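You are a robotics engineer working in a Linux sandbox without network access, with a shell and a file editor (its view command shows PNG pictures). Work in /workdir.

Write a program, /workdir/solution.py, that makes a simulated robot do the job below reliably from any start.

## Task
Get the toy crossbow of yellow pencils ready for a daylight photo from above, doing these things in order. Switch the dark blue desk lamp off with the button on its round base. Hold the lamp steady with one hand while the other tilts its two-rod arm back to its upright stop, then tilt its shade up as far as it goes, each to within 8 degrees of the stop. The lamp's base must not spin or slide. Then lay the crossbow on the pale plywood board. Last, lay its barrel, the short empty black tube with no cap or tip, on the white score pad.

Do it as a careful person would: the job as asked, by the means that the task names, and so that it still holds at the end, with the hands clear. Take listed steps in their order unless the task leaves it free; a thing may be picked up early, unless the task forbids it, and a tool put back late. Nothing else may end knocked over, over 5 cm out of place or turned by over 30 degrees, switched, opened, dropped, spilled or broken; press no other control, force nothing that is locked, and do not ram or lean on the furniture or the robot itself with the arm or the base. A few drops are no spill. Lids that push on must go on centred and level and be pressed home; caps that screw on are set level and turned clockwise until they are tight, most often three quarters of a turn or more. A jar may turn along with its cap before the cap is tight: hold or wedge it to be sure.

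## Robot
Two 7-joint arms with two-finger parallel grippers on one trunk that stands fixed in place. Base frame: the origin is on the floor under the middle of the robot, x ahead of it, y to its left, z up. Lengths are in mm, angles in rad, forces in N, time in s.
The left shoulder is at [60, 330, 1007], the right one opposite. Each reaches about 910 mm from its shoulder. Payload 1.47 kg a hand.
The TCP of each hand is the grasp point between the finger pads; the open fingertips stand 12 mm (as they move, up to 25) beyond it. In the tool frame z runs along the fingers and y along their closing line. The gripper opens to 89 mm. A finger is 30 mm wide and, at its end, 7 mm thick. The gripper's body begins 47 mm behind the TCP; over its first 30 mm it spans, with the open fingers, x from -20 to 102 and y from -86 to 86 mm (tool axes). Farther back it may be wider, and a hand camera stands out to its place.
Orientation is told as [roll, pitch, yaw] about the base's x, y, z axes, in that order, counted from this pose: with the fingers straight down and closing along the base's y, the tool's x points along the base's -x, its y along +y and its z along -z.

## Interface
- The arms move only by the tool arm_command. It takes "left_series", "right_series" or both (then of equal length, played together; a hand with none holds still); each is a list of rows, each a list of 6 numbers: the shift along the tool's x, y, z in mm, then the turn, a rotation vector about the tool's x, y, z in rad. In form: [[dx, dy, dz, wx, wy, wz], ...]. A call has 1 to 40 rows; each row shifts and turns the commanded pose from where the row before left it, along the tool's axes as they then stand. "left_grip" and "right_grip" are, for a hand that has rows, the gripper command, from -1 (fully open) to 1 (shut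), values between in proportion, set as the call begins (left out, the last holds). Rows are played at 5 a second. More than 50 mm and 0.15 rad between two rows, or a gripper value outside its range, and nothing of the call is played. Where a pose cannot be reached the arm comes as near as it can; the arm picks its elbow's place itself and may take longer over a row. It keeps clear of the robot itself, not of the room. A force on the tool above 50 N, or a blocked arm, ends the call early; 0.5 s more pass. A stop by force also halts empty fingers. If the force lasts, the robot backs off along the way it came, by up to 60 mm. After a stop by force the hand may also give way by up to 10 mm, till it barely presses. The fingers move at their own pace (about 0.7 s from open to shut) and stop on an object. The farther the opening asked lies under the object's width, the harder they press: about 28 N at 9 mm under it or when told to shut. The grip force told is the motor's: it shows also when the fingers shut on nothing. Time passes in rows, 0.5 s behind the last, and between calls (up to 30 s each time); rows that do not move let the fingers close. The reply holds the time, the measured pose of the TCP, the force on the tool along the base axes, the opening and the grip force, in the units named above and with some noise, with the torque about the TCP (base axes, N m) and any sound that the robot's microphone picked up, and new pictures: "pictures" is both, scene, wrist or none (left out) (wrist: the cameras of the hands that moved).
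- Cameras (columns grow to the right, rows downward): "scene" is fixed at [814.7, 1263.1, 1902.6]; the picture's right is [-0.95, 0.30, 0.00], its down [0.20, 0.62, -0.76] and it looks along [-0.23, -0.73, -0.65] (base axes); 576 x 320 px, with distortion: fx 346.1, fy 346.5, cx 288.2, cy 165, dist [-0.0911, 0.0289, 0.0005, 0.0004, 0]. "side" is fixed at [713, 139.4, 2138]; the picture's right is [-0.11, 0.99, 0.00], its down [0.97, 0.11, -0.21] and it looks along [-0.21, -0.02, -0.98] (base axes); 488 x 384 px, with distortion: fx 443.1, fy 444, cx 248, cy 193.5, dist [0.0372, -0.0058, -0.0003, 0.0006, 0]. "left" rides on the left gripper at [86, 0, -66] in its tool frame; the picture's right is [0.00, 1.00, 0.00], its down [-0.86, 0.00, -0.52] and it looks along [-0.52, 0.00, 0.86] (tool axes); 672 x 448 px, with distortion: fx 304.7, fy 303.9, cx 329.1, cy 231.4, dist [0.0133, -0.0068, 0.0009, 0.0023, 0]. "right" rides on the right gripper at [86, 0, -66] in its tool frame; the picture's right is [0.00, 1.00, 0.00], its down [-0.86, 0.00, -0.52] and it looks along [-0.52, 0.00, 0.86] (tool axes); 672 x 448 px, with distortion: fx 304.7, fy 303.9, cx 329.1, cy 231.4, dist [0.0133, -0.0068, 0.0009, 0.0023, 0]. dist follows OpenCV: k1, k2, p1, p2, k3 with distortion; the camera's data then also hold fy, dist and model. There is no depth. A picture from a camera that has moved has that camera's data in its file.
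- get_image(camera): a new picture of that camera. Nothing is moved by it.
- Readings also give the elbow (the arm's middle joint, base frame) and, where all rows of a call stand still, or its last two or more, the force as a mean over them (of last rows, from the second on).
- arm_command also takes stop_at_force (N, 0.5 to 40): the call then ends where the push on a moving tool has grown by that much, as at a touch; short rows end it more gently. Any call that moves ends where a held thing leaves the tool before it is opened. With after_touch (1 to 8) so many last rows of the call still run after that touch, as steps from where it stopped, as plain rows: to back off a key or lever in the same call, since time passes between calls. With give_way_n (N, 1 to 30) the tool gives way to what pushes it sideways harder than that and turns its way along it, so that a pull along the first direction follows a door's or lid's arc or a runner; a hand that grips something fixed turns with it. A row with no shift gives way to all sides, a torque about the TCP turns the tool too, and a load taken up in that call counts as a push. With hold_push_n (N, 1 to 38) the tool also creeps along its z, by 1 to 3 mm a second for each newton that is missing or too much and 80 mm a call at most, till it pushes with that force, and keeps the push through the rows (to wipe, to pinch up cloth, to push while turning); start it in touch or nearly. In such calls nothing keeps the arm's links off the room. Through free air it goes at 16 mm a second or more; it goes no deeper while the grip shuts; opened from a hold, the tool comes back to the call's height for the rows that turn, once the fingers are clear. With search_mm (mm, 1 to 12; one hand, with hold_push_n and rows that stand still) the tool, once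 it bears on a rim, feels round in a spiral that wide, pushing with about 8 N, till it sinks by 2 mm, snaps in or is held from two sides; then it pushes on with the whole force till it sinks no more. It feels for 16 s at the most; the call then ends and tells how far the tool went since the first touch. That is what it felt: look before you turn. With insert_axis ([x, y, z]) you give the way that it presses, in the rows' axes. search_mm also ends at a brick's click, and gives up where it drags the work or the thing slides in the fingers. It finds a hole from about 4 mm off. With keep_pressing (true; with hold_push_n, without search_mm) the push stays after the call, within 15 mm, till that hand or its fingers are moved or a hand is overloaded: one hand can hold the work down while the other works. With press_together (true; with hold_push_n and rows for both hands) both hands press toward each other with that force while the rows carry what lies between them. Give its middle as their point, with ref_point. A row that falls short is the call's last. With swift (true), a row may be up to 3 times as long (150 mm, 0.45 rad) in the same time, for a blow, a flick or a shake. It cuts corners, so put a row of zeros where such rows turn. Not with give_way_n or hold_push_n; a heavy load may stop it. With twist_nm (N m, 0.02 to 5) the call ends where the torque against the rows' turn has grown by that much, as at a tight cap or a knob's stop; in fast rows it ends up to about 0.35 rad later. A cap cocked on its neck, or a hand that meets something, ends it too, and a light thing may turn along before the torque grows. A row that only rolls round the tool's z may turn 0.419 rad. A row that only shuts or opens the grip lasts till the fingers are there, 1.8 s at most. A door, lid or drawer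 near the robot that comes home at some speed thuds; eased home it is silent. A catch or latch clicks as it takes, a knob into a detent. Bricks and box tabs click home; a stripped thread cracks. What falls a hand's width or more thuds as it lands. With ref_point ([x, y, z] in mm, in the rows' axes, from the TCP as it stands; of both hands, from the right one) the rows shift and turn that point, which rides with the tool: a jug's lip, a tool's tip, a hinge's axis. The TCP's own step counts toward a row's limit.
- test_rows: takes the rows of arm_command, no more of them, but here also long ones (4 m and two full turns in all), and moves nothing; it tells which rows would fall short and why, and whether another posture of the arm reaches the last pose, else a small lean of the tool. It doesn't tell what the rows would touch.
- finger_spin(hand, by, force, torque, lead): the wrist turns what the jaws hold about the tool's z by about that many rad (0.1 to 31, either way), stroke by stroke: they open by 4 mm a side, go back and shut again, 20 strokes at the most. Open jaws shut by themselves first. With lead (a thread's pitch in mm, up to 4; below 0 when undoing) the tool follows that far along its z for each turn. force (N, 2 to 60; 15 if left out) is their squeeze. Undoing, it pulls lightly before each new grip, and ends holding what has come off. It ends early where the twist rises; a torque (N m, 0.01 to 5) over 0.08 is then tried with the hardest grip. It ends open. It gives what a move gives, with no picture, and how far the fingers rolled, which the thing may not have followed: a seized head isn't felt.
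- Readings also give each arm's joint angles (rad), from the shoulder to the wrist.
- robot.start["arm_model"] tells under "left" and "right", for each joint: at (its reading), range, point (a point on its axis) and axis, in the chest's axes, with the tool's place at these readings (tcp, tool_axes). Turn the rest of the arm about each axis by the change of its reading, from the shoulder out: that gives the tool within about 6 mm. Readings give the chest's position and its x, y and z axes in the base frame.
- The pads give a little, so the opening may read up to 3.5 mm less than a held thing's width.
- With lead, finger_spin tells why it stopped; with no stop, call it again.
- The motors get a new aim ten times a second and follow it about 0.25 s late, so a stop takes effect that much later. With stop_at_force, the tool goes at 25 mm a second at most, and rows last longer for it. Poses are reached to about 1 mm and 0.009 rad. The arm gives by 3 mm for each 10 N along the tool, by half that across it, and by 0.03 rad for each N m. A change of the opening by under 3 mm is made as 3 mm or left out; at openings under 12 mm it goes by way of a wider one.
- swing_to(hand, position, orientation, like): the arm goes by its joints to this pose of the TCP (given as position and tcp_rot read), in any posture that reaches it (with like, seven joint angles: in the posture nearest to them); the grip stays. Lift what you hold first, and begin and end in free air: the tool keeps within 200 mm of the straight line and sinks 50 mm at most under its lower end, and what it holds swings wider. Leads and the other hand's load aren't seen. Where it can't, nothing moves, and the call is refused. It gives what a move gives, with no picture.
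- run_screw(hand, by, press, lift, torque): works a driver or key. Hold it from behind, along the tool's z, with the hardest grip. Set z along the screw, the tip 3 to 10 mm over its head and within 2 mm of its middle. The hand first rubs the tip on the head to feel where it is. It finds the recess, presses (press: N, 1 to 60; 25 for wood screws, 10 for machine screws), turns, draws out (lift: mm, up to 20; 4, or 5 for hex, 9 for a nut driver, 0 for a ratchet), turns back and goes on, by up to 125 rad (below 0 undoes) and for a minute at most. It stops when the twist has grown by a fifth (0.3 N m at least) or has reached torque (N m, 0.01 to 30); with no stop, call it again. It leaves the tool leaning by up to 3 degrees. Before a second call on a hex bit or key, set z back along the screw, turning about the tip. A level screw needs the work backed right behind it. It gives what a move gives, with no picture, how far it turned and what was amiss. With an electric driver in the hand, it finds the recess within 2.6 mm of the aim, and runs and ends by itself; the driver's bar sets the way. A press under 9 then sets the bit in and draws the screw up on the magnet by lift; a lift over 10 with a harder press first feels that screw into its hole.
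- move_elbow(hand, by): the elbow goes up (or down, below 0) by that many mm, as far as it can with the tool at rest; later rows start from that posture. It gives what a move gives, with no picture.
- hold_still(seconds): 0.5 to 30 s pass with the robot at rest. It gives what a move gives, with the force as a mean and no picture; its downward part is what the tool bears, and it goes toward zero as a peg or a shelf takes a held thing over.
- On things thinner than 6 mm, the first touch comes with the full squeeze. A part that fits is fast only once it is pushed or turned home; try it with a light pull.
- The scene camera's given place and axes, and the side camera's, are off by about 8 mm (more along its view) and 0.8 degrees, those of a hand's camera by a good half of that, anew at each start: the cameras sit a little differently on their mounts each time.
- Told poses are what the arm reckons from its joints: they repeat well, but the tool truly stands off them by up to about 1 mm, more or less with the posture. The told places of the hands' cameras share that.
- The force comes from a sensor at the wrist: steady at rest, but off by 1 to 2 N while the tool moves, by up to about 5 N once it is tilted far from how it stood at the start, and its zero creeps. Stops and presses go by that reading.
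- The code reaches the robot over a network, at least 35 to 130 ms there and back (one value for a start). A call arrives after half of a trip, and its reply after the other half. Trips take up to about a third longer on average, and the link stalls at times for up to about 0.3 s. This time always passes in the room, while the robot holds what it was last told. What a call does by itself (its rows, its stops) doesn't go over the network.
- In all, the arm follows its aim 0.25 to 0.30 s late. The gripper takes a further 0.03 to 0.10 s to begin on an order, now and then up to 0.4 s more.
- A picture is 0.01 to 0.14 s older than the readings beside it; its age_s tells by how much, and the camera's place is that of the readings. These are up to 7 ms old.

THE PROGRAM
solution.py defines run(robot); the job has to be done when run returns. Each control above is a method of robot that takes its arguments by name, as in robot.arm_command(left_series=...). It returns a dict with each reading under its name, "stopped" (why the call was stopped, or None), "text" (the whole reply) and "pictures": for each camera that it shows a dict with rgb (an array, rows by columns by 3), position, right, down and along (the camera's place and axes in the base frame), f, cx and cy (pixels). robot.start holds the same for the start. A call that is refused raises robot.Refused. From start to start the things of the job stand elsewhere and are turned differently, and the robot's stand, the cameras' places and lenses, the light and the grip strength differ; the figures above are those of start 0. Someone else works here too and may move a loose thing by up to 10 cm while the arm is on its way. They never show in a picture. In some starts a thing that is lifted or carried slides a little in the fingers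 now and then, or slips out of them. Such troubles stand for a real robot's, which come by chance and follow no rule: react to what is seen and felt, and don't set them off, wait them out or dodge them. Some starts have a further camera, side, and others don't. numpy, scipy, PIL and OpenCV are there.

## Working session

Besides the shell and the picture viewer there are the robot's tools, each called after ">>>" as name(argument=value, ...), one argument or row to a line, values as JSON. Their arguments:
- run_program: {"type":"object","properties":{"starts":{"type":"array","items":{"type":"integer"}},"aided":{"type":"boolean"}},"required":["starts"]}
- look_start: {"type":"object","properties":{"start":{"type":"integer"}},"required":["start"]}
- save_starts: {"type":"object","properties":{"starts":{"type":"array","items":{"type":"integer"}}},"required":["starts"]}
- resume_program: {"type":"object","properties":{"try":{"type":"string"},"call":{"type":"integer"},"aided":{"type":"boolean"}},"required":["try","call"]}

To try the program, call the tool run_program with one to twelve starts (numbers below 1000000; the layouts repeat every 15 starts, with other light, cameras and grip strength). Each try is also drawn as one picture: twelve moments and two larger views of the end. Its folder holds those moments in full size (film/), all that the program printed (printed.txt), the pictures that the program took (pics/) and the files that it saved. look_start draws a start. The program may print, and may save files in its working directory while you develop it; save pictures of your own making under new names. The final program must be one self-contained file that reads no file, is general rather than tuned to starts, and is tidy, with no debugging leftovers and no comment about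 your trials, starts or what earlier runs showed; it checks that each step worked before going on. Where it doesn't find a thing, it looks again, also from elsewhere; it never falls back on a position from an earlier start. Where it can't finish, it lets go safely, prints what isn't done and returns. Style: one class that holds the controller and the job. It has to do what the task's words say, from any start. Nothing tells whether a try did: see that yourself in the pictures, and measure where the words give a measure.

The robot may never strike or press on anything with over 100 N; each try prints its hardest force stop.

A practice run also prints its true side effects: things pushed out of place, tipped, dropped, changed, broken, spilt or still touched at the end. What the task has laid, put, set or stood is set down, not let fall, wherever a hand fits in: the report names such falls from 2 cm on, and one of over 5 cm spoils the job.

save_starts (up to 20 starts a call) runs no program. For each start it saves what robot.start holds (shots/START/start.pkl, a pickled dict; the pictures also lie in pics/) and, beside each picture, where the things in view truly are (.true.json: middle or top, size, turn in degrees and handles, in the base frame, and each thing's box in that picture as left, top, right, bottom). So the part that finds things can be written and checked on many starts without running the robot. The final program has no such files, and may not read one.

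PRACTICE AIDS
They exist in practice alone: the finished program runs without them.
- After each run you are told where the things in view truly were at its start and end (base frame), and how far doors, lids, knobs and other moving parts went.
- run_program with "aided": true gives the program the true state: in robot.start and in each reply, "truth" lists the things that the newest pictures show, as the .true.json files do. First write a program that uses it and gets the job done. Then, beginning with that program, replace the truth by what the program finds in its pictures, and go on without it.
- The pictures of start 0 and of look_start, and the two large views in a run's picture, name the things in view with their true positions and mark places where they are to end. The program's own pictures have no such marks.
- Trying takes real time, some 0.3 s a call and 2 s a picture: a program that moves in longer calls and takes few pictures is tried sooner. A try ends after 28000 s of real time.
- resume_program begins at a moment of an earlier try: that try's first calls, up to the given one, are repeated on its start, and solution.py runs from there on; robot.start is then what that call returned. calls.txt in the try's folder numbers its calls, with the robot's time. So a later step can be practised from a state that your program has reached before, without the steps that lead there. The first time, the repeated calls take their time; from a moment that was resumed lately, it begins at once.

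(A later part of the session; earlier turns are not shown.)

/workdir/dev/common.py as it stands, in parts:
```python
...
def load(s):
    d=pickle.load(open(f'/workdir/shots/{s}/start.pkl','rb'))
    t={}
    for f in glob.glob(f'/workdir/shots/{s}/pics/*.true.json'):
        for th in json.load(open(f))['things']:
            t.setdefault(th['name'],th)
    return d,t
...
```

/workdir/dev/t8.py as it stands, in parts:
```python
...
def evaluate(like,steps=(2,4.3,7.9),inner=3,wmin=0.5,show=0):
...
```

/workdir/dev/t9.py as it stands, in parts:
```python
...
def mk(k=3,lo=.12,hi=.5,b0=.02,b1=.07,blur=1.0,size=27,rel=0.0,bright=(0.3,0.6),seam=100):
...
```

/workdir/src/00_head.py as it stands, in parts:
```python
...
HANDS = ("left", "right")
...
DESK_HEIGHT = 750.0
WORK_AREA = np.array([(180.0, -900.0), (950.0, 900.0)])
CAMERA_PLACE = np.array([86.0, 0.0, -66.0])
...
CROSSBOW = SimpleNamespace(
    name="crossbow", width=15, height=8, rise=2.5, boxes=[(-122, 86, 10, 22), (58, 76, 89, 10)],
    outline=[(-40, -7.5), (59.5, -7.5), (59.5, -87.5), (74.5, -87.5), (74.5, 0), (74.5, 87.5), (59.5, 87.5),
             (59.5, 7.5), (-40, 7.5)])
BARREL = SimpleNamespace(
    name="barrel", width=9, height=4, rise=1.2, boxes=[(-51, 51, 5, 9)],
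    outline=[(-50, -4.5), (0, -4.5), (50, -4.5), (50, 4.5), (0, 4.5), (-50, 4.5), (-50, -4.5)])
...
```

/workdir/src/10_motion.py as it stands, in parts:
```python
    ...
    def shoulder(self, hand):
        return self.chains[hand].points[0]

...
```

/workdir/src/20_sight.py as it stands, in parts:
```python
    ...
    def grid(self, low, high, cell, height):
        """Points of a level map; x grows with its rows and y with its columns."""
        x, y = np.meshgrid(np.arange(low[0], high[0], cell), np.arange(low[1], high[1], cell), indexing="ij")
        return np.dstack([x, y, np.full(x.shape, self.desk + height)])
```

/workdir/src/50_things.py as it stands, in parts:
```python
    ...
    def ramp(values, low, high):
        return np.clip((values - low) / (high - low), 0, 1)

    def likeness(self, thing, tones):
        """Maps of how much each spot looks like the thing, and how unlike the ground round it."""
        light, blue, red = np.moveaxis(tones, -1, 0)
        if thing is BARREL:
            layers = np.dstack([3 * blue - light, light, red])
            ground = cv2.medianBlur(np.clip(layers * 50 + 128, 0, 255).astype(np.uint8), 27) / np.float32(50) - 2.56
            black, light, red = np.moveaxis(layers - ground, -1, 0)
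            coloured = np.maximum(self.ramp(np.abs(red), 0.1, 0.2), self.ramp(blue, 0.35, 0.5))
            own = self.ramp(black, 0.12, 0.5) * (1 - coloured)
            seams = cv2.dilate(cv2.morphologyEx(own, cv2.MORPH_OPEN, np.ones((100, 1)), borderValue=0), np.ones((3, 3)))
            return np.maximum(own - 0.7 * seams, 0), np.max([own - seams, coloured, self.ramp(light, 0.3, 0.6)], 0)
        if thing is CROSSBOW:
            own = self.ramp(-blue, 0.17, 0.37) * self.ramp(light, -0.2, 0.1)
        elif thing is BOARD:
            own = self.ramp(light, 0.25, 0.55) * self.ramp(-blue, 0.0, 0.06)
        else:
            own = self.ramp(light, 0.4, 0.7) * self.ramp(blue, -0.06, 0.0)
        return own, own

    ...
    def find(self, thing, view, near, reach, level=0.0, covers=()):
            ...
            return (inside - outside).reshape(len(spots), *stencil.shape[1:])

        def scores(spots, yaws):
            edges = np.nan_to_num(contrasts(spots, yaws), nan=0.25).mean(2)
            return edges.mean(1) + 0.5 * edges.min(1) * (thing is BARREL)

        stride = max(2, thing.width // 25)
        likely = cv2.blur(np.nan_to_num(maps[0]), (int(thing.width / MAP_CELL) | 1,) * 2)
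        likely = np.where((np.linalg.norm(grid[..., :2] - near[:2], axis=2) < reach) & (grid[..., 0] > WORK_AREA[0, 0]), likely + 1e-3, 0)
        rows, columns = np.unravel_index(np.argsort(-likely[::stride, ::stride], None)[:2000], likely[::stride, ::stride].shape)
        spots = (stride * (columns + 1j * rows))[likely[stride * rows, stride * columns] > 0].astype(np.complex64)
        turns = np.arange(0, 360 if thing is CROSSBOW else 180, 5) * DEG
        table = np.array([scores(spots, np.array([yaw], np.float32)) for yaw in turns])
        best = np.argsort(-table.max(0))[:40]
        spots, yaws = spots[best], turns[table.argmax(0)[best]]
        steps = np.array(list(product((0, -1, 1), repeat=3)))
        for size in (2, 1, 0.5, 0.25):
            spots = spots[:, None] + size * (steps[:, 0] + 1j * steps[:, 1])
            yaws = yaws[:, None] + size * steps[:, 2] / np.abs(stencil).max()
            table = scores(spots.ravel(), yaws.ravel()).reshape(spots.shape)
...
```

```bash
cd /workdir && cat src/25_calib.py src/30_lampsight.py src/35_survey.py src/40_lamp.py src/45_lampdo.py
```

```text
    # ------------------------------------------------------------------ calibration

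    def calibrate(self, views):
        """Finds how the hand cameras sit on their mounts, and the desk's height, from the desk's grain."""
        sift, features = cv2.SIFT_create(2500, contrastThreshold=0.008), []
        for view in views:
            points, marks = sift.detectAndCompute(cv2.cvtColor(view.rgb, cv2.COLOR_RGB2GRAY), view.free.astype(np.uint8))
            if len(points) > 10:
                rays = self.rays(view, [point.pt for point in points])
                features.append((view, rays, marks, self.land(view, rays, 0)[:, :2]))
        pairs = []
        for (one, one_rays, one_marks, one_spots), (two, two_rays, two_marks, two_spots) in combinations(features, 2):
            near = (cdist(one_spots, two_spots) < 35) & self.on_desk(one_spots)[:, None]
            matches = cv2.BFMatcher().knnMatch(one_marks, two_marks, 2, mask=near.astype(np.uint8))
            good = np.array([(match[0].queryIdx, match[0].trainIdx) for match in matches
                             if len(match) == 2 and match[0].distance < min(0.7 * match[1].distance, 250)])
            if len(good):
                reach = sum(np.linalg.norm(self.land(view, rays, 0) - view.position, axis=1)
                            for view, rays in ((one, one_rays[good[:, 0]]), (two, two_rays[good[:, 1]])))
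                pairs.append((one, one_rays[good[:, 0]], two, two_rays[good[:, 1]], 900 / reach[:, None]))
        spread = np.array([5, 5, 5, 0.01, 0.01, 0.01] * 2 + [10])

        def misses(values):
            scaled = values * spread
            self.mount, self.desk = dict(zip(HANDS, scaled[:12].reshape(2, 6))), DESK_HEIGHT + scaled[12]
            return np.concatenate([values] + [((self.land(one, one_rays, 0) - self.land(two, two_rays, 0))[:, :2] * weight).ravel()
                                              for one, one_rays, two, two_rays, weight in pairs])

        values = np.zeros(13)
        for slack in (5, 2, 0.7):
            values = least_squares(misses, values, loss="cauchy", f_scale=slack).x
        return np.abs(misses(values)[13:])

    # ------------------------------------------------------------------ lamp: finding

    @staticmethod
    def blueness(view):
        return np.clip((view.tones[..., 1] - 0.14) / 0.2, 0, 1) * (view.tones[..., 0] < 0.35).astype(np.float32)

    def find_lamp(self, views, slacks=(16, 8)):
        """The lamp's place and shape, or None: first its base as a blue disc, then its arm and shade."""
        grid = self.grid(*WORK_AREA, 8, BASE_RIM)
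        blue, seen = np.array([self.sample(view, self.blueness(view), grid) for view in views]).swapaxes(0, 1)
        blue = (blue * seen).sum(0) / np.maximum(seen.sum(0), 1)
        radius = np.hypot(*np.mgrid[-24:25, -24:25]) * 8
        disc, ring = radius < BASE_RADIUS - 10, (radius > BASE_RADIUS + 10) & (radius < BASE_RADIUS + 50)
        score = cv2.filter2D(blue, -1, disc / disc.sum() - ring / ring.sum(), borderType=cv2.BORDER_CONSTANT)
        if score.max() < 0.5:
            return None
        x, y, _ = grid[np.unravel_index(score.argmax(), score.shape)]
        return self.fit_lamp(self.likely_shapes(x, y, np.arange(-180, 180, 3) * DEG, views), views, slacks)

    def likely_shapes(self, x, y, yaws, views):
        """Of all turns and tilts of a lamp at this place, those whose shade and neck lie best on blue."""
        shapes = np.array(list(product(yaws, np.arange(-12, 56, 4) * DEG, np.arange(4, 90, 7) * DEG)))
        yaw, lean, bend = shapes.T[..., None]
        along = np.r_[45, SHADE_REACH + np.array([-32, 0, 32, 0, 0, 0, 0, 70])]
        side = np.array([0, 0, 0, 0, -32, 32, -70, 70, 0])
        ahead = ARM_PIVOT[0] + ARM_LENGTH * np.sin(lean) + along * np.sin(lean + bend)
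        height = ARM_PIVOT[2] + ARM_LENGTH * np.cos(lean) + along * np.cos(lean + bend)
        points = np.dstack([x + ahead * np.cos(yaw) - side * np.sin(yaw),
                            y + ahead * np.sin(yaw) + side * np.cos(yaw), self.desk + height])
        foot = np.array([(x, y, self.desk + BASE_RIM) + self.heading(angle) * (BASE_RADIUS + 10) for angle in range(44)])
        score = 0
        for view in views:
            blur = 7 * view.lens[0, 0] / np.linalg.norm(view.position - (x, y, self.desk + 350))
            blue = cv2.GaussianBlur(self.blueness(view), (0, 0), blur)
            blue, seen = self.sample(view, blue, points, view.free & ~self.shadow(view, [foot]))
            score = score + view.trust * np.where(seen, blue, 0.3) @ np.r_[[1] * 6, [-0.7] * 3]
        return [SimpleNamespace(x=x, y=y, yaw=yaw, lean=lean, bend=bend) for yaw, lean, bend in shapes[np.argsort(-score)[:60]]]

    def lamp_outline(self, lamp, eye):
        """Points on the outlines of the lamp's parts as seen from a place, their outward normals and the parts' depth."""
        base, _, head = self.lamp_frames(lamp)
        parts = []
        post, _, *rods, _, neck = self.lamp_rods(lamp)
        for (a, b, radius), side in product((post, *rods, neck), (-1, 1)):
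            middles = np.linspace(a, b, int(np.linalg.norm(b - a) / 12))[1:-1]
            normals = side * self.unit(np.cross(b - a, middles - eye))
            parts.append((middles + normals * radius, normals, np.full(len(middles), radius)))
        face = head[0] + head[1] @ (SHADE_FACE, 0, SHADE_REACH)
        for middle, axes, rings, count, blue_side in ((base[0], np.eye(3), BASE_RINGS, 90, 1),
                                                      (base[0] + base[1] @ BUTTON, np.eye(3), BUTTON_RINGS, 40, -1),
                                                      (face, head[1][:, ::-1] * (1, 1, -1), SHADE_RINGS, 48, 1)):
            angles = np.linspace(0, 2 * np.pi, count, endpoint=False)
            outward = np.column_stack([np.cos(angles), np.sin(angles)]) @ axes[:, :2].T
            points = middle + rings[:, :1, None] * outward + rings[:, 1:, None] * axes[:, 2]
            normals = self.unit(np.cross(np.cross(axes[:, 2], outward), points[0] - eye))
            normals *= np.sign(np.sum(normals * outward, 1, keepdims=True))
            outmost = np.sum(points * normals, 2).argmax(0)
            parts.append((points[outmost, np.arange(count)], blue_side * normals, np.full(count, 15.0)))
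        return [np.concatenate(column) for column in zip(*parts)]

    def fit_lamp(self, guesses, views, slacks):
        """Moves the best guesses' outlines onto the edges between blue and the rest; match is the share that fits."""
        names, scales = ("x", "y", "yaw", "lean", "bend"), np.array([1, 1, 1 / 200, 1 / 250, 1 / 115])
        blues = [self.blueness(view) for view in views]

        def shaped(values):
            return SimpleNamespace(**dict(zip(names, values * scales)))

        def contrasts(values, slack):
            found = []
            for view, blue in zip(views, blues):
                points, normals, depths = self.lamp_outline(shaped(values), self.eye(view)[0])
                steps = np.outer([0.25, 0.7, 1.3], np.full(len(points), slack))
                shades, seen = self.sample(view, blue, points + np.vstack([-np.minimum(steps, depths), steps])[..., None] * normals)
                found.append(view.trust * (shades[:3] - shades[3:]).mean(0)[seen.all(0)])
            return np.concatenate(found)

        def misfit(values, slack):
            return -contrasts(values, slack).sum()

        trials = [np.array([getattr(guess, name) for name in names]) / scales for guess in guesses]
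        for slack, kept in zip(slacks, (4, 2, 1)):
            trials = [minimize(misfit, trial, slack, "Nelder-Mead",
                               options=dict(initial_simplex=trial + slack * np.eye(6, 5), xatol=slack / 15, fatol=1)).x
                      for trial in sorted(trials, key=lambda trial: misfit(trial, slack))[:kept]]
        best = min(trials, key=lambda trial: misfit(trial, slacks[-1]))
        return self.reshaped(shaped(best), match=np.mean(np.r_[contrasts(best, max(slacks[-1], 4)), 0] > 0.3))

    def look_at_lamp(self, hand):
        """Looks at the whole lamp, as squarely as can be to the plane that it tilts in."""
        height = max(np.vstack(self.lamp_bodies())[:, 2].max() - self.desk, 470)
        target = np.array([self.lamp.x, self.lamp.y, self.desk + 0.57 * height]) + 20 * self.heading(self.lamp.yaw)
        poses, costs = [], []
        for around, elevation, distance, flip in product(range(0, 100, 15), (15, 30, 45), (1.03, 1.25), (1, -1)):
            azimuth = np.pi + around * DEG * (-1 if hand == "left" else 1)
            poses.append(self.view_pose(target, azimuth, elevation * DEG, distance * height, flip * UP))
            costs.append(1.5 * abs(np.cos(azimuth - self.lamp.yaw)) + abs(elevation - 30) / 60 + distance)
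        return self.look_from(hand, poses, costs)

    def beside_lamp(self, hand):
        return np.array([self.lamp.x - 230, self.lamp.y + (200 if hand == "left" else -200)])

    def by_nearness(self, y):
        return sorted(HANDS, key=lambda hand: abs(self.shoulder(hand)[1] - y))

    def survey(self):
        """Finds the lamp roughly from where the hands are, then looks round with both and measures it."""
        views = [self.read_view(camera, picture) for camera, picture in self.state["pictures"].items()]
        for swing in (0, 0.4, -0.8):
            for hand in HANDS if swing else ():
                place, tool = self.aim[hand]
                self.glide(hand, [(place + UP * max(self.desk + 630 - place[2], 0), self.turn([swing, 0, 0]) @ tool)])
                views.append(self.look(hand))
            self.lamp = self.lamp or self.find_lamp(views)
            if self.lamp:
                break
        else:
            raise Unfinished("the lamp was not found")
        self.lamp_doubt = 45.0
        views = [view for view in views if view.camera in HANDS]
        for hand in self.by_nearness(self.lamp.y):
            views += self.look_at_lamp(hand)
            self.overviews += self.look_down(hand, self.beside_lamp(hand), 420, (135, 180, 225, -45, 0, 45))
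            views += self.look_down(hand, self.beside_lamp(hand), 250, (90, 270))
            self.park(hand)
        self.calibrate(views + self.overviews)
        self.measure_lamp(views + self.overviews)

    def measure_lamp(self, views):
        """Takes the lamp's place and shape from these views; where they don't show it well, looks again."""
        for _ in range(3):
            lamp = views and self.find_lamp(views, (16, 6, 2.5))
            if lamp and lamp.match > 0.5:
                self.lamp, self.lamp_doubt = lamp, 0.0
                return
            self.lamp, self.lamp_doubt, views = lamp or self.lamp, 45.0, []
            for hand in HANDS:
                views += self.look_at_lamp(hand) + self.look_down(hand, self.beside_lamp(hand), 450)
                self.park(hand)
        raise Unfinished("the lamp could not be measured")

    # ------------------------------------------------------------------ lamp: plans

    @staticmethod
    def reshaped(lamp, **changes):
        return SimpleNamespace(**{**vars(lamp), **changes})

    def leading_edge(self, tool, toward, opening=0.0):
        """Middle of the fingertips' edge that leads in a direction, from the TCP."""
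        lead = np.round(toward @ tool, 2)
        return tool @ (15 * np.sign(lead[0]), (opening / 2 + 7) * np.sign(lead[1]), self.tip_length(opening))

    def plan_press(self, hand, spot):
        """Plans to come straight down on a spot of the base with shut fingers, leaning no more than needed."""
        origin, axes = self.lamp_frames(self.lamp)[0]
        ways, costs = [], []
        for lean, swerve, roll in product((0, 12, 24, 36, 48), (-40, -20, 0, 20, 40), (0, 90, -90, 180)):
            outward = origin + axes @ spot - self.shoulder(hand)
            toward = self.heading(np.arctan2(outward[1], outward[0]) + swerve * DEG)
            tool = self.axes(np.sin(lean * DEG) * toward - np.cos(lean * DEG) * UP, toward) @ self.turn(UP * roll * DEG)
            place = origin + axes @ spot - self.leading_edge(tool, -UP)
            ways.append([(place + UP * 40 - tool[:, 2] * 45, tool), (place + UP * 10, tool), (place, tool)])
            costs.append(lean / 60 + abs(swerve) / 200)
        return self.choose(hand, ways, 0.0, costs=costs, seeds=6)

    def rod_pose(self, side, aslant, slope, height, flip, lean):
        """Tool pose that has one rod between the fingers, from its outer side."""
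        origin, axes = self.lamp_frames(self.reshaped(self.lamp, lean=lean))[1]
        inward = -np.array([np.cos(aslant * DEG), side * np.sin(aslant * DEG), 0])
        tool = axes @ self.axes(np.cos(slope * DEG) * inward + np.sin(slope * DEG) * UP, flip * UP)
        return origin + axes @ (0, side * ROD_OFFSET, height) - 10 * tool[:, 2], tool

    def plan_arm(self, hand):
        """Plans to take one rod and carry it round the lower hinge."""
        leans = np.linspace(self.lamp.lean, ARM_STOP - 4 * DEG, 4)[[0, 0, 1, 2, 3, 3]]
        grips = list(product((-1, 1), (40, 55, 70, 85), (-30, -15, 0, 15, 30), (150, 185), (-1, 1)))
        ways = [[(place - away * tool[:, 2], tool) for away, (place, tool)
                 in zip((70, 0, 0, 0, 0, 70), map(partial(self.rod_pose, *grip), leans))] for grip in grips]
        costs = [abs(slope) / 80 + abs(aslant - 70) / 120 - height / 120 for _, aslant, slope, height, _ in grips]
        plan = self.choose(hand, ways, 40.0, lamps=[self.reshaped(self.lamp, lean=lean) for lean in leans], costs=costs, seeds=8)
        if plan:
            plan.pose_at = partial(self.rod_pose, *grips[plan.index])
        return plan

    def shade_pose(self, first, last, swerve, roll, bend, away=0.0):
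        """Tool pose with the shut fingertips on the outer part of the shade's flat face."""
        origin, axes = self.lamp_frames(self.reshaped(self.lamp, bend=bend))[2]
        attack = np.interp(bend, (SHADE_STOP, SHADE_STOP + 50 * DEG), (last, first)) * DEG
        along = self.turn([swerve * DEG, 0, 0]) @ (-np.sin(attack), 0, -np.cos(attack))
        tool = axes @ self.axes(along, np.array([1.0, 0, 0])) @ self.turn(UP * roll * DEG)
        return origin + axes @ (SHADE_FACE + away, 0, SHADE_REACH + 34) - self.leading_edge(tool, -axes[:, 0]), tool

    def plan_shade(self, hand):
        """Plans to push the shade round the upper hinge."""
        bends = np.linspace(self.lamp.bend, SHADE_STOP - 6 * DEG, 4)[[0, 0, 1, 2, 3, 3]]
        pushes = list(product((35, 50, 65), (45, 60, 75), (-30, -15, 0, 15, 30), (0, 90, -90)))
        ways = [[self.shade_pose(*push, bend, away) for bend, away in zip(bends, (45, 0, 0, 0, 0, 60))] for push in pushes]
        costs = [abs(swerve) / 100 + abs(roll) / 400 + abs(first - last) / 200 for first, last, swerve, roll in pushes]
        plan = self.choose(hand, ways, 0.0, lamps=[self.reshaped(self.lamp, bend=bend) for bend in bends],
                           costs=costs, gap=6.0, seeds=8)
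        if plan:
            plan.pose_at = partial(self.shade_pose, *pushes[plan.index])
        return plan

    # ------------------------------------------------------------------ lamp: switching off

    def lamp_in_place(self, view):
        """Whether a close view shows the base where it was measured: blue within its edge, and not beyond."""
        grid = self.grid(np.array([self.lamp.x, self.lamp.y]) - 170, np.array([self.lamp.x, self.lamp.y]) + 170, 2, BASE_RIM)
        blue, seen = self.sample(view, self.blueness(view), grid, view.free & ~self.shadow(view, self.lamp_bodies()[1:]))
        radius = np.hypot(grid[..., 0] - self.lamp.x, grid[..., 1] - self.lamp.y) - BASE_RADIUS
        inside, outside = blue[seen & (radius > -16) & (radius < -4)], blue[seen & (radius > 9) & (radius < 25)]
        return len(inside) > 50 and np.mean(inside > 0.1) > 0.7 and np.sum(outside > 0.5) <= 0.15 * len(outside)

    def lamp_bodies(self):
        """Points round the lamp's base, shade, post, hinges, rods and neck, each a little too large."""
        base, _, head = self.lamp_frames(self.lamp)
        ring = np.array([self.heading(angle) for angle in np.arange(36) * 10 * DEG])
        shade = head[0] + head[1] @ (0, 0, SHADE_REACH) + ring[:, ::-1] @ head[1].T * (SHADE_RADIUS + 5)
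        corners = np.array(list(product((-1, 1), repeat=3)))
        return ([base[0] + np.vstack([ring * (BASE_RADIUS + 5), ring * BASE_RADIUS + UP * BASE_TOP]),
                 np.vstack([shade + SHADE_FACE * head[1][:, 0], shade - 18 * head[1][:, 0]])]
                + [np.vstack([a + corners * (radius + 3), b + corners * (radius + 3)]) for a, b, radius in self.lamp_rods(self.lamp)])

    def reach_base(self, hand, spot):
        """Brings the fingertips just over a spot of the lamp's base, having seen it there. Returns the plan, or None."""
        for _ in range(3):
            plan = self.plan_press(hand, spot)
            self.set_opening(hand, 0.0)
            if not self.go_to(plan):
                return None
            if self.lamp_in_place(self.look(hand)) and not self.glide(hand, plan.way[1:2], step=10):
                return plan
            self.glide(hand, plan.way[:1])
            self.measure_lamp([])
        return None

    def press_button(self, hand):
        """Presses ever harder until the button clicks or sinks no further."""
        plan = self.reach_base(hand, BUTTON)
        if plan is None:
            return False
        rest = self.force(hand)
        for force in (3, 4, 7, 10, 14):
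            met = self.touch(hand, -UP * 20, force)
            if "click" in self.state["text"] or not met or np.linalg.norm(self.force(hand) - rest) > 35:
                break
        self.glide(hand, plan.way[1::-1], step=10)
        return True

    def glow(self, view):
        """How much lighter and warmer the desk is under the shade than round about."""
        head = self.lamp_frames(self.lamp)[2]
        face = head[0] + head[1] @ (SHADE_FACE, 0, SHADE_REACH)
        spot = face + head[1][:, 0] * (face[2] - self.desk) / max(-head[1][2, 0], 0.3)
        grid = self.grid(spot - 300, spot + 300, 5, 0)
        tones, seen = self.sample(view, view.tones, grid, view.free & ~self.shadow(view, self.lamp_bodies()))
        radius = np.linalg.norm(grid - spot, axis=2)
        return np.where(seen, tones @ (1, -1, 1), np.nan), radius < 60, (radius > 180) & (radius < 300)

    def dimming(self, before, after):
        """How much of the glow has gone between two views from the same place."""
        (first, pool, around), (second, _, _) = self.glow(before), self.glow(after)
        change = first - second
        return np.nanmedian(np.r_[change[pool], 0]) - np.nanmedian(np.r_[change[around], 0])

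    def switch_off(self):
        plans = [self.plan_press(hand, BUTTON) for hand in HANDS]
        for hand in [plan.hand for plan in sorted(filter(None, plans), key=lambda plan: plan.cost)]:
            views = self.look_down(hand, self.beside_lamp(hand), 420)
            posture = self.joints(hand)
            while 0 < len(views) < 4 and self.press_button(hand) and self.swing(hand, posture):
                self.set_opening(hand, FULL_OPENING)
                views.append(self.look(hand))
                if self.dimming(*views[-2:]) > 0.08:
                    self.park(hand)
                    return
            self.park(hand)
        raise Unfinished("the lamp was not seen to go off")

    # ------------------------------------------------------------------ lamp: tilting

    def hold_lamp(self, hand, push):
        """Presses down the front of the base, which would lift as the lamp is pushed back.

        The arm gives under the load and would drag the base along, so the aim follows any sideways force.
        """
        plan = self.reach_base(hand, HOLD_SPOT)
        if plan is None:
            return False
        rest = self.force(hand)
        if not self.touch(hand, -UP * 18):
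            self.glide(hand, plan.way[:1])
            return False
        self.hold = SimpleNamespace(hand=hand, eased=np.zeros(3))
        for share in (0.4, 0.7, 1.0, 1.0):
            ease = (self.force(hand) - rest) * (0.45, 0.45, 0)
            self.hold.eased += ease
            if self.shift(hand, ease, step=2, rest=8, hold_push_n=push * share, keep_pressing=True,
                          insert_axis=(-UP @ self.aim[hand][1]).tolist()):
                return False
        self.hold.place = self.pose(hand)[0]
        return self.force(hand)[2] - rest[2] > 0.7 * push

    def release_lamp(self):
        if self.hold:
            hand, eased, self.hold = self.hold.hand, self.hold.eased, None
            self.shift(hand, UP * HOLD_FORCE - eased, step=8)
            self.shift(hand, UP * 50, step=20, rest=1)
            self.aim[hand] = self.pose(hand)

    def base_gives(self):
        """Whether the holding hand feels the base rise or slide."""
        moved = self.pose(self.hold.hand)[0] - self.hold.place
        return moved[2] > 0.9 or np.linalg.norm(moved[:2]) > 1.8

    def tilt(self, plan, hinge, stop, fine):
        """Moves a hinge of the lamp along a plan, and feels for the stop in fine steps over the last degrees."""
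        hand, part = plan.hand, ("lean", "bend").index(hinge) + 1
        start = max(getattr(self.lamp, hinge) - 1.5 * DEG, stop + 3 * DEG)
        coarse = np.linspace(start, stop + 3 * DEG, int((start - stop) / (6 * DEG)) + 1)
        pushes = []
        for angle in np.r_[coarse, np.arange(stop + 3 * DEG - fine, stop - 4 * fine, -fine)]:
            if self.glide(hand, [plan.pose_at(angle)], step=5, rest=2, stop_at_force=20):
                break
            setattr(self.lamp, hinge, max(angle, stop))
            pushes.append(self.force(hand) @ self.lamp_frames(self.lamp)[part][1][:, 0])
            if self.base_gives() or (len(pushes) > len(coarse) + 1 and pushes[-1] > np.median(pushes[-5:-1]) + 2.0):
                break
        self.glide(hand, [plan.pose_at(getattr(self.lamp, hinge) + fine / 2)], step=5)

    def tilt_arm(self, hand):
        plan = self.plan_arm(hand)
        self.set_opening(hand, 40.0)
        if not self.go_to(plan):
            return False
        gripped = not self.glide(hand, plan.way[1:2], step=8, stop_at_force=6)
        if gripped:
            self.set_opening(hand, 0.0)
            gripped = 5 < self.opening(hand) < 14
        if gripped:
            self.tilt(plan, "lean", ARM_STOP, 0.7 * DEG)
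        self.set_opening(hand, 40.0)
        self.shift(hand, -70 * self.aim[hand][1][:, 2], step=15)
        return gripped and self.lamp.lean < ARM_STOP + 4 * DEG

    def tilt_shade(self, hand):
        plan = self.plan_shade(hand)
        self.set_opening(hand, 0.0)
        if not self.go_to(plan):
            return
        self.glide(hand, [plan.pose_at(self.lamp.bend, 8.0)], step=10, stop_at_force=6)
        if self.touch(hand, -20 * self.lamp_frames(self.lamp)[2][1][:, 0]):
            self.tilt(plan, "bend", SHADE_STOP, 1.5 * DEG)
        self.shift(hand, 60 * self.lamp_frames(self.lamp)[2][1][:, 0], step=15)

    def tilt_lamp(self):
        """One hand holds the base while the other tilts the arm and then the shade; pictures tell the outcome."""
        first = self.reshaped(self.lamp)
        for attempt in range(4):
            tilter, holder = self.by_nearness(self.lamp.y)[::-1 if attempt == 2 else 1]
            held = self.hold_lamp(holder, HOLD_FORCE - 2 * attempt)
            if held and (self.lamp.lean < ARM_STOP + 4 * DEG or self.tilt_arm(tilter)):
                self.tilt_shade(tilter)
            self.park(tilter)
            self.release_lamp()
            views = []
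            for hand in (holder, tilter):
                views += self.look_at_lamp(hand)
                self.park(hand)
            self.measure_lamp(views)
            if self.lamp.lean < ARM_STOP + 4 * DEG and self.lamp.bend < SHADE_STOP + 5 * DEG:
                break
        else:
            raise Unfinished("the lamp's arm and shade are not both at their stops")
        slid = np.hypot(self.lamp.x - first.x, self.lamp.y - first.y)
        if slid > 10 or np.cos(self.lamp.yaw - first.yaw) < np.cos(5 * DEG):
            print(f"The lamp's base does not stand as it did: it is {slid:.0f} mm from its first place, or turned.")
```

```bash
cd /workdir && cat dev/t8.py dev/mkbar.py dev/data.py dev/harness.py dev/ex7.py dev/off.py; ls out/bar_*; ls runs
```

```text
from data import *
import sys
D=[o for f in sorted(glob.glob('/workdir/out/bar_*.pkl')) for o in pickle.load(open(f,'rb'))]
D=[o for o in D if min(np.hypot(o['p'][0]-60,o['p'][1]-y) for y in(-330,330))<840]
c,_=rv('/workdir/runs/009_start0',0); R=c.ramp
def evaluate(like,steps=(2,4.3,7.9),inner=3,wmin=0.5,show=0):
    corners=np.array([complex(*k) for k in BARREL.outline])[:,None,None]; e=np.diff(corners,axis=0)
    pts,inw=corners[:-1]+e*np.linspace(.15,.85,6)[:,None],1j*e/np.abs(e); st=np.array(steps)
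    S=np.array([pts+inw*np.minimum(st,inner),pts-inw*st]).reshape(2,1,-1)/1.5
    G=np.array(list(product(np.arange(-3,3.1,.75),np.arange(-3,3.1,.75),np.arange(-4,4.1,1)*DEG))); res=[]
    for o in D:
        to,seen,rgb=o['patch']; to=to.astype(np.float32)*seen[...,None]
        maps=[np.where(seen,m,np.float32(np.nan)).astype(np.float32) for m in like(to)]
        P=((110/1.5*(1+1j)+G[:,0]+1j*G[:,1])[:,None]+np.exp(1j*(o['yaw']+G[:,2]))[:,None]*S).astype(np.complex64)
        a,b=(cv2.remap(m,p[...,None].view(np.float32),None,cv2.INTER_LINEAR) for m,p in zip(maps,P))
        E=np.nan_to_num(a-b,nan=.25).reshape(len(G),6,-1).mean(2); k=(E.mean(1)+.5*E.min(1)).argmax()
        res.append(((1-wmin)*E[k].mean()+wmin*E[k].min(),o,maps,E[k]))
    g=sorted([r for r in res if r[1]['ok']],key=lambda r:r[0]); b=sorted([r for r in res if not r[1]['ok']],key=lambda r:-r[0])
    print('true',np.array([r[0] for r in g[:8]]),'med %.2f'%g[len(g)//2][0],' false',np.array([r[0] for r in b[:8]]))
    if show:
        ims=[]
        for m,o,maps,E in g[:show]+b[:show]:
            to,seen,rgb=o['patch']; to=to.astype(np.float32)
            im=np.hstack([np.clip(rgb*2.0,0,255).astype(np.uint8),np.dstack([g8(to[...,1],-.15,.25)]*3),np.dstack([g8(maps[0],0,1),g8(maps[1],0,1),g8(maps[1],0,1)])])
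            cv2.putText(im,f"{o['name'][2:]} h{o['h']:.0f} {m:.2f} {np.round(E,1)}",(2,12),0,0.4,(0,255,0) if o['ok'] else (255,255,0)); ims.append(im)
        save('t8.png',tile(ims,3))
if __name__=='__main__': evaluate(lambda t:c.likeness(BARREL,t),show=12)
# patches of tones round true barrels and round strong false candidates
from data import *
import sys
out=[]
for run in sys.argv[1:]:
  for c,v in views([run]):
    if v.position[2]-750>470 or v.axes[2,2]>-0.6: continue
    if v.phase=='lay':
        last=pickle.load(open(f'/workdir/runs/{run}/v{nviews("/workdir/runs/"+run)-1:03d}.pkl','rb'))
    t=v.truth.get('pen barrel')
    near=np.r_[v.position[:2]]; reach=min(450,1.3*(v.position[2]-750))
    def patch(p,lv,cov=()):
        g=c.grid(p-110,p+110,1.5,lv+4).swapaxes(0,1)
        to,seen=c.sample(v,v.tones,g,v.free&~c.shadow(v,[*c.lamp_bodies(),*cov])); return to.astype(np.float16),seen,c.sample(v,v.rgb,g)[0]
    cov=[]
    if t:
        lv=t['foot_top_z'][0]-750; p=np.array(t['centre'][:2]); it=SimpleNamespace(thing=BARREL,place=np.r_[p,750+lv],yaw=t['yaw']*DEG); cov=c.bodies(it)
        if lv<10:
            s=c.find(BARREL,v,p,8,lv)
            if s.seen>0.95 and s.match>0.1: out.append(dict(ok=True,name=f'{v.run} {v.number}',h=v.position[2]-750,yaw=s.yaw,p=s.place,patch=patch(s.place[:2],lv),m=s.match))
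    for k in range(3):
        s=c.find(BARREL,v,near,reach,0,cov)
        if s.seen>0.9 and s.match>0.25 and (t is None or np.linalg.norm(s.place[:2]-p)>30): out.append(dict(ok=False,name=f'{v.run} {v.number}',h=v.position[2]-750,yaw=s.yaw,p=s.place,patch=patch(s.place[:2],0),m=s.match))
        cov=cov+c.bodies(s)
  pickle.dump(out,open(f'/workdir/out/bar_{run}.pkl','wb')); print(run,len(out),sum(o['ok'] for o in out)); out=[]
from off import *
def views(runs,ns=None):
    for run in runs:
        run='/workdir/runs/'+run if run[0]!='/' else run
        N=nviews(run); c,_=rv(run,0); last=pickle.load(open(f'{run}/v{N-1:03d}.pkl','rb')); first=None
        for n in range(N):
            r=pickle.load(open(f'{run}/v{n:03d}.pkl','rb'))
            if r['phase']!='start': first=r; break
        for n in (ns or range(N)):
            if n>=N: continue
            r=pickle.load(open(f'{run}/v{n:03d}.pkl','rb'))
            if r['camera'] not in HANDS: continue
            cal=r if r['phase']!='start' else first
            c.state=r['state']; c.mount=cal['mount']; c.desk=cal['desk']; c.lamp=SimpleNamespace(**cal['lamp']); c.T=r['truth']
            v=c.read_view(r['camera'],r['picture']); v.truth=r['truth']; v.phase=r['phase']; v.number=n; v.run=os.path.basename(run)
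            yield c,v
OLD=['007_start1','007_start2','007_start5','007_start8','008_start1','008_start4','008_start6','008_start8']
TH={t.name:t for t in (CROSSBOW,BARREL,BOARD,PAD)}
def sights(runs,pred=lambda r:True):
    for run in runs:
        run='/workdir/runs/'+run; c,_=rv(run,0); last=None
        with open(run+'/sights.pkl','rb') as f:
            while True:
                try: r=pickle.load(f)
                except EOFError: break
                if not pred(r): continue
                n=r['view']; rec=pickle.load(open(f'{run}/v{n:03d}.pkl','rb'))
                c,v=rv(run,n,c)
                if last is None: last=pickle.load(open(f'{run}/v{nviews(run)-1:03d}.pkl','rb'))
                c.mount,c.desk,c.lamp=last['mount'],last['desk'],SimpleNamespace(**last['lamp'])
                c.known={k:SimpleNamespace(**dict(x,thing=TH[k])) for k,x in r['known'].items()}
                v.run=os.path.basename(run); r['thing']=TH[r['thing']]
                yield c,v,SimpleNamespace(**r)
def draw(c,v,item,im,col=(255,0,0)):
    P=item.place+np.array([(*p,item.thing.height) for p in item.thing.outline])@c.turn(UP*item.yaw).T
    cv2.polylines(im,[np.round(c.project(v,P)).astype(np.int32)],False,col,1); return im

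import pickle, time, re
np.set_printoptions(precision=2,suppress=True,linewidth=170)
re_plain=re.compile(r'^(clock|(left|right)_(position|tcp_rot|contact_force|wrist_torque|gripper_width|grip_force|joint angles|elbow)|chest \w+):|.*joints allow a turn|.*mean force|.*picture|.*still pressing|stops so far')
class Dev(CrossbowPhoto):
    verbose=True; count=0; T={}; phase='start'; keep=True
    def note(self,*a): print(f"[{self.state.get('clock',0):.0f}]",*a)
    def call(self,hand,control,/,**a):
        r=super().call(hand,control,**a); l=self.state; h=hand
        extra=[x.replace('the force on the tool changed by as much as was asked','FORCE').split('; the comm')[0] for x in l['text'].split('\n') if not re_plain.match(x)]
        if self.verbose or extra:
            print(f"    {control[:3]} {h[0]} t={l['clock']:.0f} p={l[h+'_position']} F={l[h+'_contact_force']} w={l[h+'_gripper_width']}", (f"hold={np.round(self.pose(self.hold.hand)[0]-self.hold.place,1)} {self.force(self.hold.hand)}" if self.hold and hasattr(self.hold,'place') else ''), {k:v for k,v in a.items() if k in('stop_at_force','hold_push_n')} or '', extra or '', ('dq=%.2f'%np.abs(np.array(a['like'])-self.joints(h)).max()) if 'like' in a else '')
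        return r
    def read_view(self,camera,picture):
        v=super().read_view(camera,picture); self.T={**self.T,**{t['name']:t for t in self.state.get('truth') or []}}
        v.number=self.count; self.count+=1
        if self.keep:
            pickle.dump(dict(camera=camera,picture=picture,state={k:x for k,x in self.state.items() if k not in('pictures','truth')},truth=self.T,phase=self.phase,mount=self.mount,desk=self.desk,lamp=self.lamp and vars(self.lamp)),open(f'v{v.number:03d}.pkl','wb'))
        return v
    def true_lamp(self,T):
        return SimpleNamespace(x=T['desk lamp']['centre'][0],y=T['desk lamp']['centre'][1],yaw=(T['desk lamp']['yaw']-90)*DEG,lean=(T['lamp arm']['now']+18.1)*DEG,bend=SHADE_STOP+(T['lamp head']['now']+50)*DEG)
    def lamp_text(self,l):
        if l is None: return 'None'
        s='%.1f %.1f yaw %.1f lean %.1f bend %.1f match %.2f'%(l.x,l.y,l.yaw/DEG%360,l.lean/DEG,l.bend/DEG,l.match)
        try: t=self.true_lamp(self.T); s+=' | err %.1f %.1f yaw %.1f lean %.1f bend %.1f'%(l.x-t.x,l.y-t.y,((l.yaw-t.yaw)/DEG+180)%360-180,(l.lean-t.lean)/DEG,(l.bend-t.bend)/DEG)
        except KeyError: pass
        return s
    def find_lamp(self,views,*a):
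        l=super().find_lamp(views,*a); self.note('find_lamp',[getattr(v,'number',None) for v in views],self.lamp_text(l)); return l
    def calibrate(self,views):
        r=super().calibrate(views); self.note('calib n',len(r)//2,'med %.2f'%np.median(r),'desk %.1f'%self.desk,*[np.r_[m[:3],m[3:]/DEG] for m in self.mount.values()]); return r
    def choose(self,hand,*a,**k):
        t0=time.process_time(); p=super().choose(hand,*a,**k)
        if self.verbose or p is None: self.note('  choose',sys._getframe(1).f_code.co_name,hand,p and ('#%d cost %.2f gap %.0f ag %.2f'%(p.index,p.cost,p.gap,p.agility),p.posture),'%.1fs'%(time.process_time()-t0))
        return p
    def route(self,hand,goal):
        t0=time.process_time(); r=super().route(hand,goal)
        if r is None or len(r)>1: self.note('  route',hand,r and len(r),'%.1fs'%(time.process_time()-t0))
        return r
import sys
def traced(name):
    def f(self,*a,**k):
        r=getattr(CrossbowPhoto,name)(self,*a,**k); self.note(name,*[x for x in a if isinstance(x,str)],'->',r if isinstance(r,(bool,np.bool_,float,str)) else ''); return r
    setattr(Dev,name,f)
for n in('dimming','lamp_in_place','press_button','hold_lamp','tilt_arm','tilt_shade','release_lamp','switch_off','tilt_lamp'): traced(n)
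TRUE={'crossbow':'pencil crossbow','barrel':'pen barrel','board':'plywood board','score pad':'score pad'}
def true_pose(T,thing):
    t=T.get(TRUE[thing.name])
    if t is None: return None
    p=np.array(t['centre'][:2],float); yaw=t['yaw']*DEG
    if thing is CROSSBOW: yaw+=np.pi; p=p+18*np.array([np.cos(yaw),np.sin(yaw)])
    return p,yaw
def sight_text(T,s):
    r='%s (%.1f,%.1f,%.0f) yaw %.1f match %.2f seen %.2f'%(s.thing.name,*s.place,s.yaw/DEG,s.match,s.seen); t=true_pose(T,s.thing)
    if t:
        per=360 if s.thing is CROSSBOW else 180
        r+=' | err %.1f %.1f yaw %.1f'%(*(s.place[:2]-t[0]),((s.yaw-t[1])/DEG+per/2)%per-per/2)
    return r
def _sight(self,thing,view,near,reach):
    s=CrossbowPhoto.sight(self,thing,view,near,reach); self.note('sight',sys._getframe(1).f_code.co_name,'v%d'%view.number,sight_text(self.T,s)); 
    if self.keep: pickle.dump(dict(view=view.number,thing=thing.name,near=near,reach=reach,known={k:dict(vars(v),thing=k) for k,v in self.known.items()},by=sys._getframe(1).f_code.co_name),open('sights.pkl','ab'))
    return s
Dev.sight=_sight
def _plan_move(self,item,goal):
    p=CrossbowPhoto.plan_move(self,item,goal); self.note('plan_move',p and (p.hand,vars(p.grip),'cost %.2f gap %.0f ag %.2f'%(p.cost,p.gap,p.agility))); return p
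Dev.plan_move=_plan_move
for n in('pick_up','carry','carry_to_plate','put_down','lay'): traced(n)
def _phased(name):
    g=getattr(Dev,name)
    def f(self,*a): self.phase=name; return g(self,*a)
    setattr(Dev,name,f)
for n in('switch_off','tilt_lamp','lay'): _phased(n)

def run(robot):
    import io, contextlib
    c=Dev(robot)
    with open('log.txt','w') as f, contextlib.redirect_stdout(f):
        try: c.work()
        except Exception:
            import traceback; traceback.print_exc(file=f)
    print(''.join(open('log.txt').readlines()[-1:] + [l for l in open('log.txt') if l.startswith(('Done','Stopped','The lamp'))]))
import sys; sys.path.insert(0,'/workdir/dev')
from common import *
import time
exec(''.join(open(f).read() for f in sorted(glob.glob('/workdir/src/[0-8]*.py'))+['/workdir/dev/harness.py']))
class Fake:
    def __init__(s,d): s.start=d
def ctl(s):
    d,t=load(s); return Dev(Fake(d)),d,t
def tile(ims,n):
    h=max(i.shape[0] for i in ims); w=max(i.shape[1] for i in ims)
    ims=[np.pad(i if i.ndim==3 else np.dstack([i]*3),((0,h-i.shape[0]),(0,w-i.shape[1]),(0,0))) for i in ims]
    while len(ims)%n: ims.append(np.zeros_like(ims[0]))
    return np.vstack([np.hstack(ims[i:i+n]) for i in range(0,len(ims),n)]).astype(np.uint8)
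def outline(rgb,mask,col=(255,0,0)):
    o=rgb.copy(); e=mask^ndimage.binary_erosion(mask,border_value=1); o[e]=col; return o
def g8(a,lo,hi): return (np.clip((np.nan_to_num(a)-lo)/(hi-lo),0,1)*255).astype(np.uint8)
def pk(c,run,n):
    r=pickle.load(open(f'/workdir/runs/{run}/v_{n}.pkl','rb')); cam,p=list(r['pictures'].items())[0]
    if 'state' in r: c.state={**c.robot.start,**r['state']}
    v=c.read_view(cam,p); v.truth={t['name']:t for t in r.get('truth',[])}; return v
def draw_lamp(c,v,l,col=(255,0,0),im=None):
    im=v.rgb.copy() if im is None else im
    for p in c.project(v,c.lamp_outline(l,c.eye(v)[0])[0]):
        x,y=np.round(p).astype(int)
        if 0<=x<im.shape[1] and 0<=y<im.shape[0]: im[y,x]=col
    return im
Dev.keep=False
def rv(run,n,c=None):
    r=pickle.load(open(f'{run}/v{n:03d}.pkl','rb'))
    if c is None:
        r0=pickle.load(open(f'{run}/v000.pkl','rb')); c=Dev(Fake(r0['state']))
    c.state=r['state']; c.mount=r['mount']; c.desk=r['desk']; c.lamp=r['lamp'] and SimpleNamespace(**r['lamp']); c.T=r['truth']
    v=c.read_view(r['camera'],r['picture']); v.truth=r['truth']; v.phase=r['phase']; v.number=n
    return c,v
def nviews(run): return len(glob.glob(run+'/v[0-9]*.pkl'))
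out/bar_007_start1.pkl
out/bar_007_start2.pkl
out/bar_007_start5.pkl
out/bar_007_start8.pkl
out/bar_008_start4.pkl
out/bar_009_start0.pkl
out/bar_009_start10.pkl
out/bar_009_start3.pkl
out/bar_009_start6.pkl
002_start0
003_start0
004_start0
005_start0
006_start0
007_start1
007_start2
007_start5
007_start8
008_start1
008_start4
008_start6
008_start8
009_start0
009_start10
009_start3
009_start6
```

```bash
cd /workdir/dev && cat > t10.py <<'E'
from t9 import *
for kw in [dict(bright=(.5,.8)),dict(bright=(5,8)),dict(bright=(.8,1.2))]:
    print(kw,end=' '); evaluate(mk(k=6,lo=.3,hi=.7,b0=.025,b1=.075,size=41,**kw),show=12 if kw['bright'][0]==5 else 0)
E
time python3 t10.py
```

```text
{'bright': (0.5, 0.8)} true [0.53 0.59 0.61 0.62 0.64 0.67 0.69 0.74] med 0.87  false [0.51 0.41 0.41 0.41 0.41 0.41 0.4  0.39]
{'bright': (5, 8)} true [0.59 0.61 0.62 0.64 0.67 0.67 0.69 0.74] med 0.87  false [0.52 0.43 0.42 0.42 0.42 0.41 0.4  0.4 ]
{'bright': (0.8, 1.2)} true [0.59 0.61 0.62 0.64 0.65 0.67 0.69 0.74] med 0.87  false [0.52 0.42 0.42 0.42 0.42 0.41 0.4  0.4 ]
real	0m3.698s
user	0m3.575s
sys	0m0.320s
```

```bash
cd /workdir/dev && cat ls.py; cat common.py | head -40; ls ../shots; python3 - <<'E'
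import sys; sys.path.insert(0,'/workdir/dev')
from common import *
import glob, json
for s in sorted(int(x.split('/')[-1]) for x in glob.glob('/workdir/shots/*')):
    d,t=load(s)
    T=t if isinstance(t,dict) else {x['name']:x for x in t}
    o=[]
    for n in ('pencil crossbow','pen barrel','plywood board','score pad','desk lamp'):
        if n in T:
            p=T[n]['centre']; o.append('%s (%.0f,%.0f) r%.0f'%(n.split()[-1],p[0],p[1],min(np.hypot(p[0]-60,p[1]-y) for y in (-330,330))))
    print(s,' '.join(o))
E
```

```text
import sys; sys.path.insert(0,'dev')
from common import *
for s in range(15):
    d,t=load(s)
    f=lambda n:'%s(%4d,%4d,%4d)'%(n[:3] if n!='pencil crossbow' else 'cb',t[n]['centre'][0],t[n]['centre'][1],t[n]['yaw']) if n in t else n+' ?'
    print(s,f('desk lamp'),f('pencil crossbow'),f('plywood board'),f('score pad'),f('pen barrel'),t['lamp arm']['now'],t['lamp head']['now'],list(d['pictures']),np.round(d['left_position']),np.round(d['right_position']),np.round(d['chest position']))
import pickle, json, glob, os, numpy as np, cv2
def load(s):
    d=pickle.load(open(f'/workdir/shots/{s}/start.pkl','rb'))
    t={}
    for f in glob.glob(f'/workdir/shots/{s}/pics/*.true.json'):
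        for th in json.load(open(f))['things']:
            t.setdefault(th['name'],th)
    return d,t
def save(name,rgb): cv2.imwrite('/workdir/out/'+name,np.ascontiguousarray(rgb[...,::-1]) if rgb.ndim==3 else rgb)
0
1
10
11
12
13
14
2
3
4
5
6
7
8
9
0 crossbow (628,547) r608 barrel (331,-5) r423 board (302,378) r247 pad (338,144) r334 lamp (650,230) r598
1 crossbow (628,647) r650 barrel (342,38) r406 board (391,586) r418 pad (300,395) r249 lamp (650,330) r590
2 crossbow (678,547) r655 barrel (544,51) r559 board (370,405) r319 pad (325,-16) r411 lamp (664,278) r606
3 crossbow (628,647) r650 barrel (486,113) r478 board (401,695) r500 pad (394,465) r360 lamp (650,330) r590
4 crossbow (678,597) r673 barrel (414,-43) r456 board (353,601) r399 pad (351,210) r315 lamp (700,280) r642
5 crossbow (678,497) r640 barrel (517,-146) r493 board (372,602) r414 pad (428,247) r377 lamp (700,180) r657
6 crossbow (628,447) r580 barrel (425,-304) r366 board (342,439) r302 pad (333,67) r379 lamp (650,130) r623
7 crossbow (678,597) r673 barrel (390,39) r440 board (463,614) r493 pad (328,208) r294 lamp (700,280) r642
8 crossbow (628,47) r635 barrel (331,-600) r383 board (385,45) r432 pad (305,-276) r251 lamp (650,-270) r593
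9 crossbow (628,647) r650 barrel (370,-118) r376 board (383,641) r448 pad (327,390) r274 lamp (650,330) r590
10 crossbow (678,497) r640 barrel (279,-241) r236 board (383,516) r373 pad (349,180) r326 lamp (700,180) r657
11 crossbow (628,547) r608 barrel (348,-59) r395 board (380,551) r389 pad (295,165) r287 lamp (650,230) r598
12 crossbow (628,547) r608 barrel (307,3) r410 board (286,557) r320 pad (342,271) r288 lamp (650,230) r598
13 crossbow (628,447) r580 barrel (286,-72) r343 board (336,393) r283 pad (397,132) r391 lamp (650,130) r623
14 crossbow (628,547) r608 barrel (429,-160) r406 board (390,531) r386 pad (386,235) r340 lamp (650,230) r598
```

```bash
cd /workdir && python3 - <<'E'
import re
p='src/50_things.py'; s=open(p).read()
old=s[s.index("        if thing is BARREL:\n            layers"):s.index("        if thing is CROSSBOW:\n            own")]
new='''        if thing is BARREL:
            layers = np.dstack([6 * blue - light, red])
            ground = cv2.medianBlur(np.clip(np.dstack([layers, red]) * 50 + 128, 0, 255).astype(np.uint8), 41)
            black, red = np.moveaxis(layers - (ground[..., :2] - np.float32(128)) / 50, -1, 0)
'''
new='''        if thing is BARREL:
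            black, red = self.against_ground(6 * blue - light), self.against_ground(red)
            coloured = np.maximum(self.ramp(np.abs(red), 0.1, 0.2), self.ramp(blue, 0.35, 0.5))
            own = self.ramp(black, 0.3, 0.7) * self.ramp(ndimage.gaussian_filter(blue, 1), 0.025, 0.075) * (1 - coloured)
            seams = cv2.morphologyEx(own, cv2.MORPH_OPEN, np.ones((100, 1)), borderValue=0)
            seams = cv2.dilate(seams, np.ones((3, 3)))
            return np.maximum(own - 0.7 * seams, 0), np.maximum(own - seams, coloured)
'''
s=s.replace(old,new)
s=s.replace('''    def likeness(self, thing, tones):''','''    @staticmethod
    def against_ground(tone):
        """A map of a tone, less its median round each spot."""
        ground = cv2.medianBlur(np.clip(tone * 50 + 128, 0, 255).astype(np.uint8), 41)
        return tone - (ground - np.float32(128)) / 50

    def in_reach(self, points):
        spans = [np.linalg.norm(points[..., :2] - self.shoulder(hand)[:2], axis=-1) for hand in HANDS]
        return (np.min(spans, 0) < DESK_REACH) & (points[..., 0] > WORK_AREA[0, 0])

    def likeness(self, thing, tones):''')
s=s.replace('''        likely = np.where((np.linalg.norm(grid[..., :2] - near[:2], axis=2) < reach) & (grid[..., 0] > WORK_AREA[0, 0]), likely + 1e-3, 0)
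        rows, columns = np.unravel_index(np.argsort(-likely[::stride, ::stride], None)[:2000], likely[::stride, ::stride].shape)
        spots = (stride * (columns + 1j * rows))[likely[stride * rows, stride * columns] > 0].astype(np.complex64)
''','''        likely = (likely + self.in_reach(grid))[::stride, ::stride]
        rows, columns = np.nonzero(np.linalg.norm(grid[::stride, ::stride, :2] - near[:2], axis=2) < reach)
        spots = (stride * (columns + 1j * rows)).astype(np.complex64)[np.argsort(-likely[rows, columns])[:2000]]
''')
open(p,'w').write(s)
p='src/00_head.py'; s=open(p).read()
s=s.replace("WORK_AREA = np","DESK_REACH = 800.0\nWORK_AREA = np")
open(p,'w').write(s)
E
cat dev/t5.py
```

```text
from data import *
import sys
for thing in (CROSSBOW,BOARD,PAD,BARREL):
  print(thing.name); good=[];bad=[]
  for c,v in views(OLD,(1,2,5,6,8,9,11)):
    t0=time.process_time()
    s=c.find(thing,v,np.r_[450,v.position[1]],550); t=true_pose(v.truth,thing)
    ok=t is not None and np.linalg.norm(s.place[:2]-t[0])<12
    vis=t is not None and c.sample(v,v.tones,np.r_[t[0],c.desk][None,None])[1][0,0]
    line=f'{v.run} {v.number} h={v.position[2]-750:.0f} {sight_text(v.truth,s)} vis={vis} {time.process_time()-t0:.1f}s'
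    if ok: good.append((s.match,line))
    else: bad.append((-s.match*(s.seen>0.6)-vis,line))
  print(' good',len(good)); [print('   ',l) for _,l in sorted(good)[:5]+sorted(good)[-2:]]
  print(' bad'); [print('   ',l) for m,l in sorted(bad)[:8]]
```

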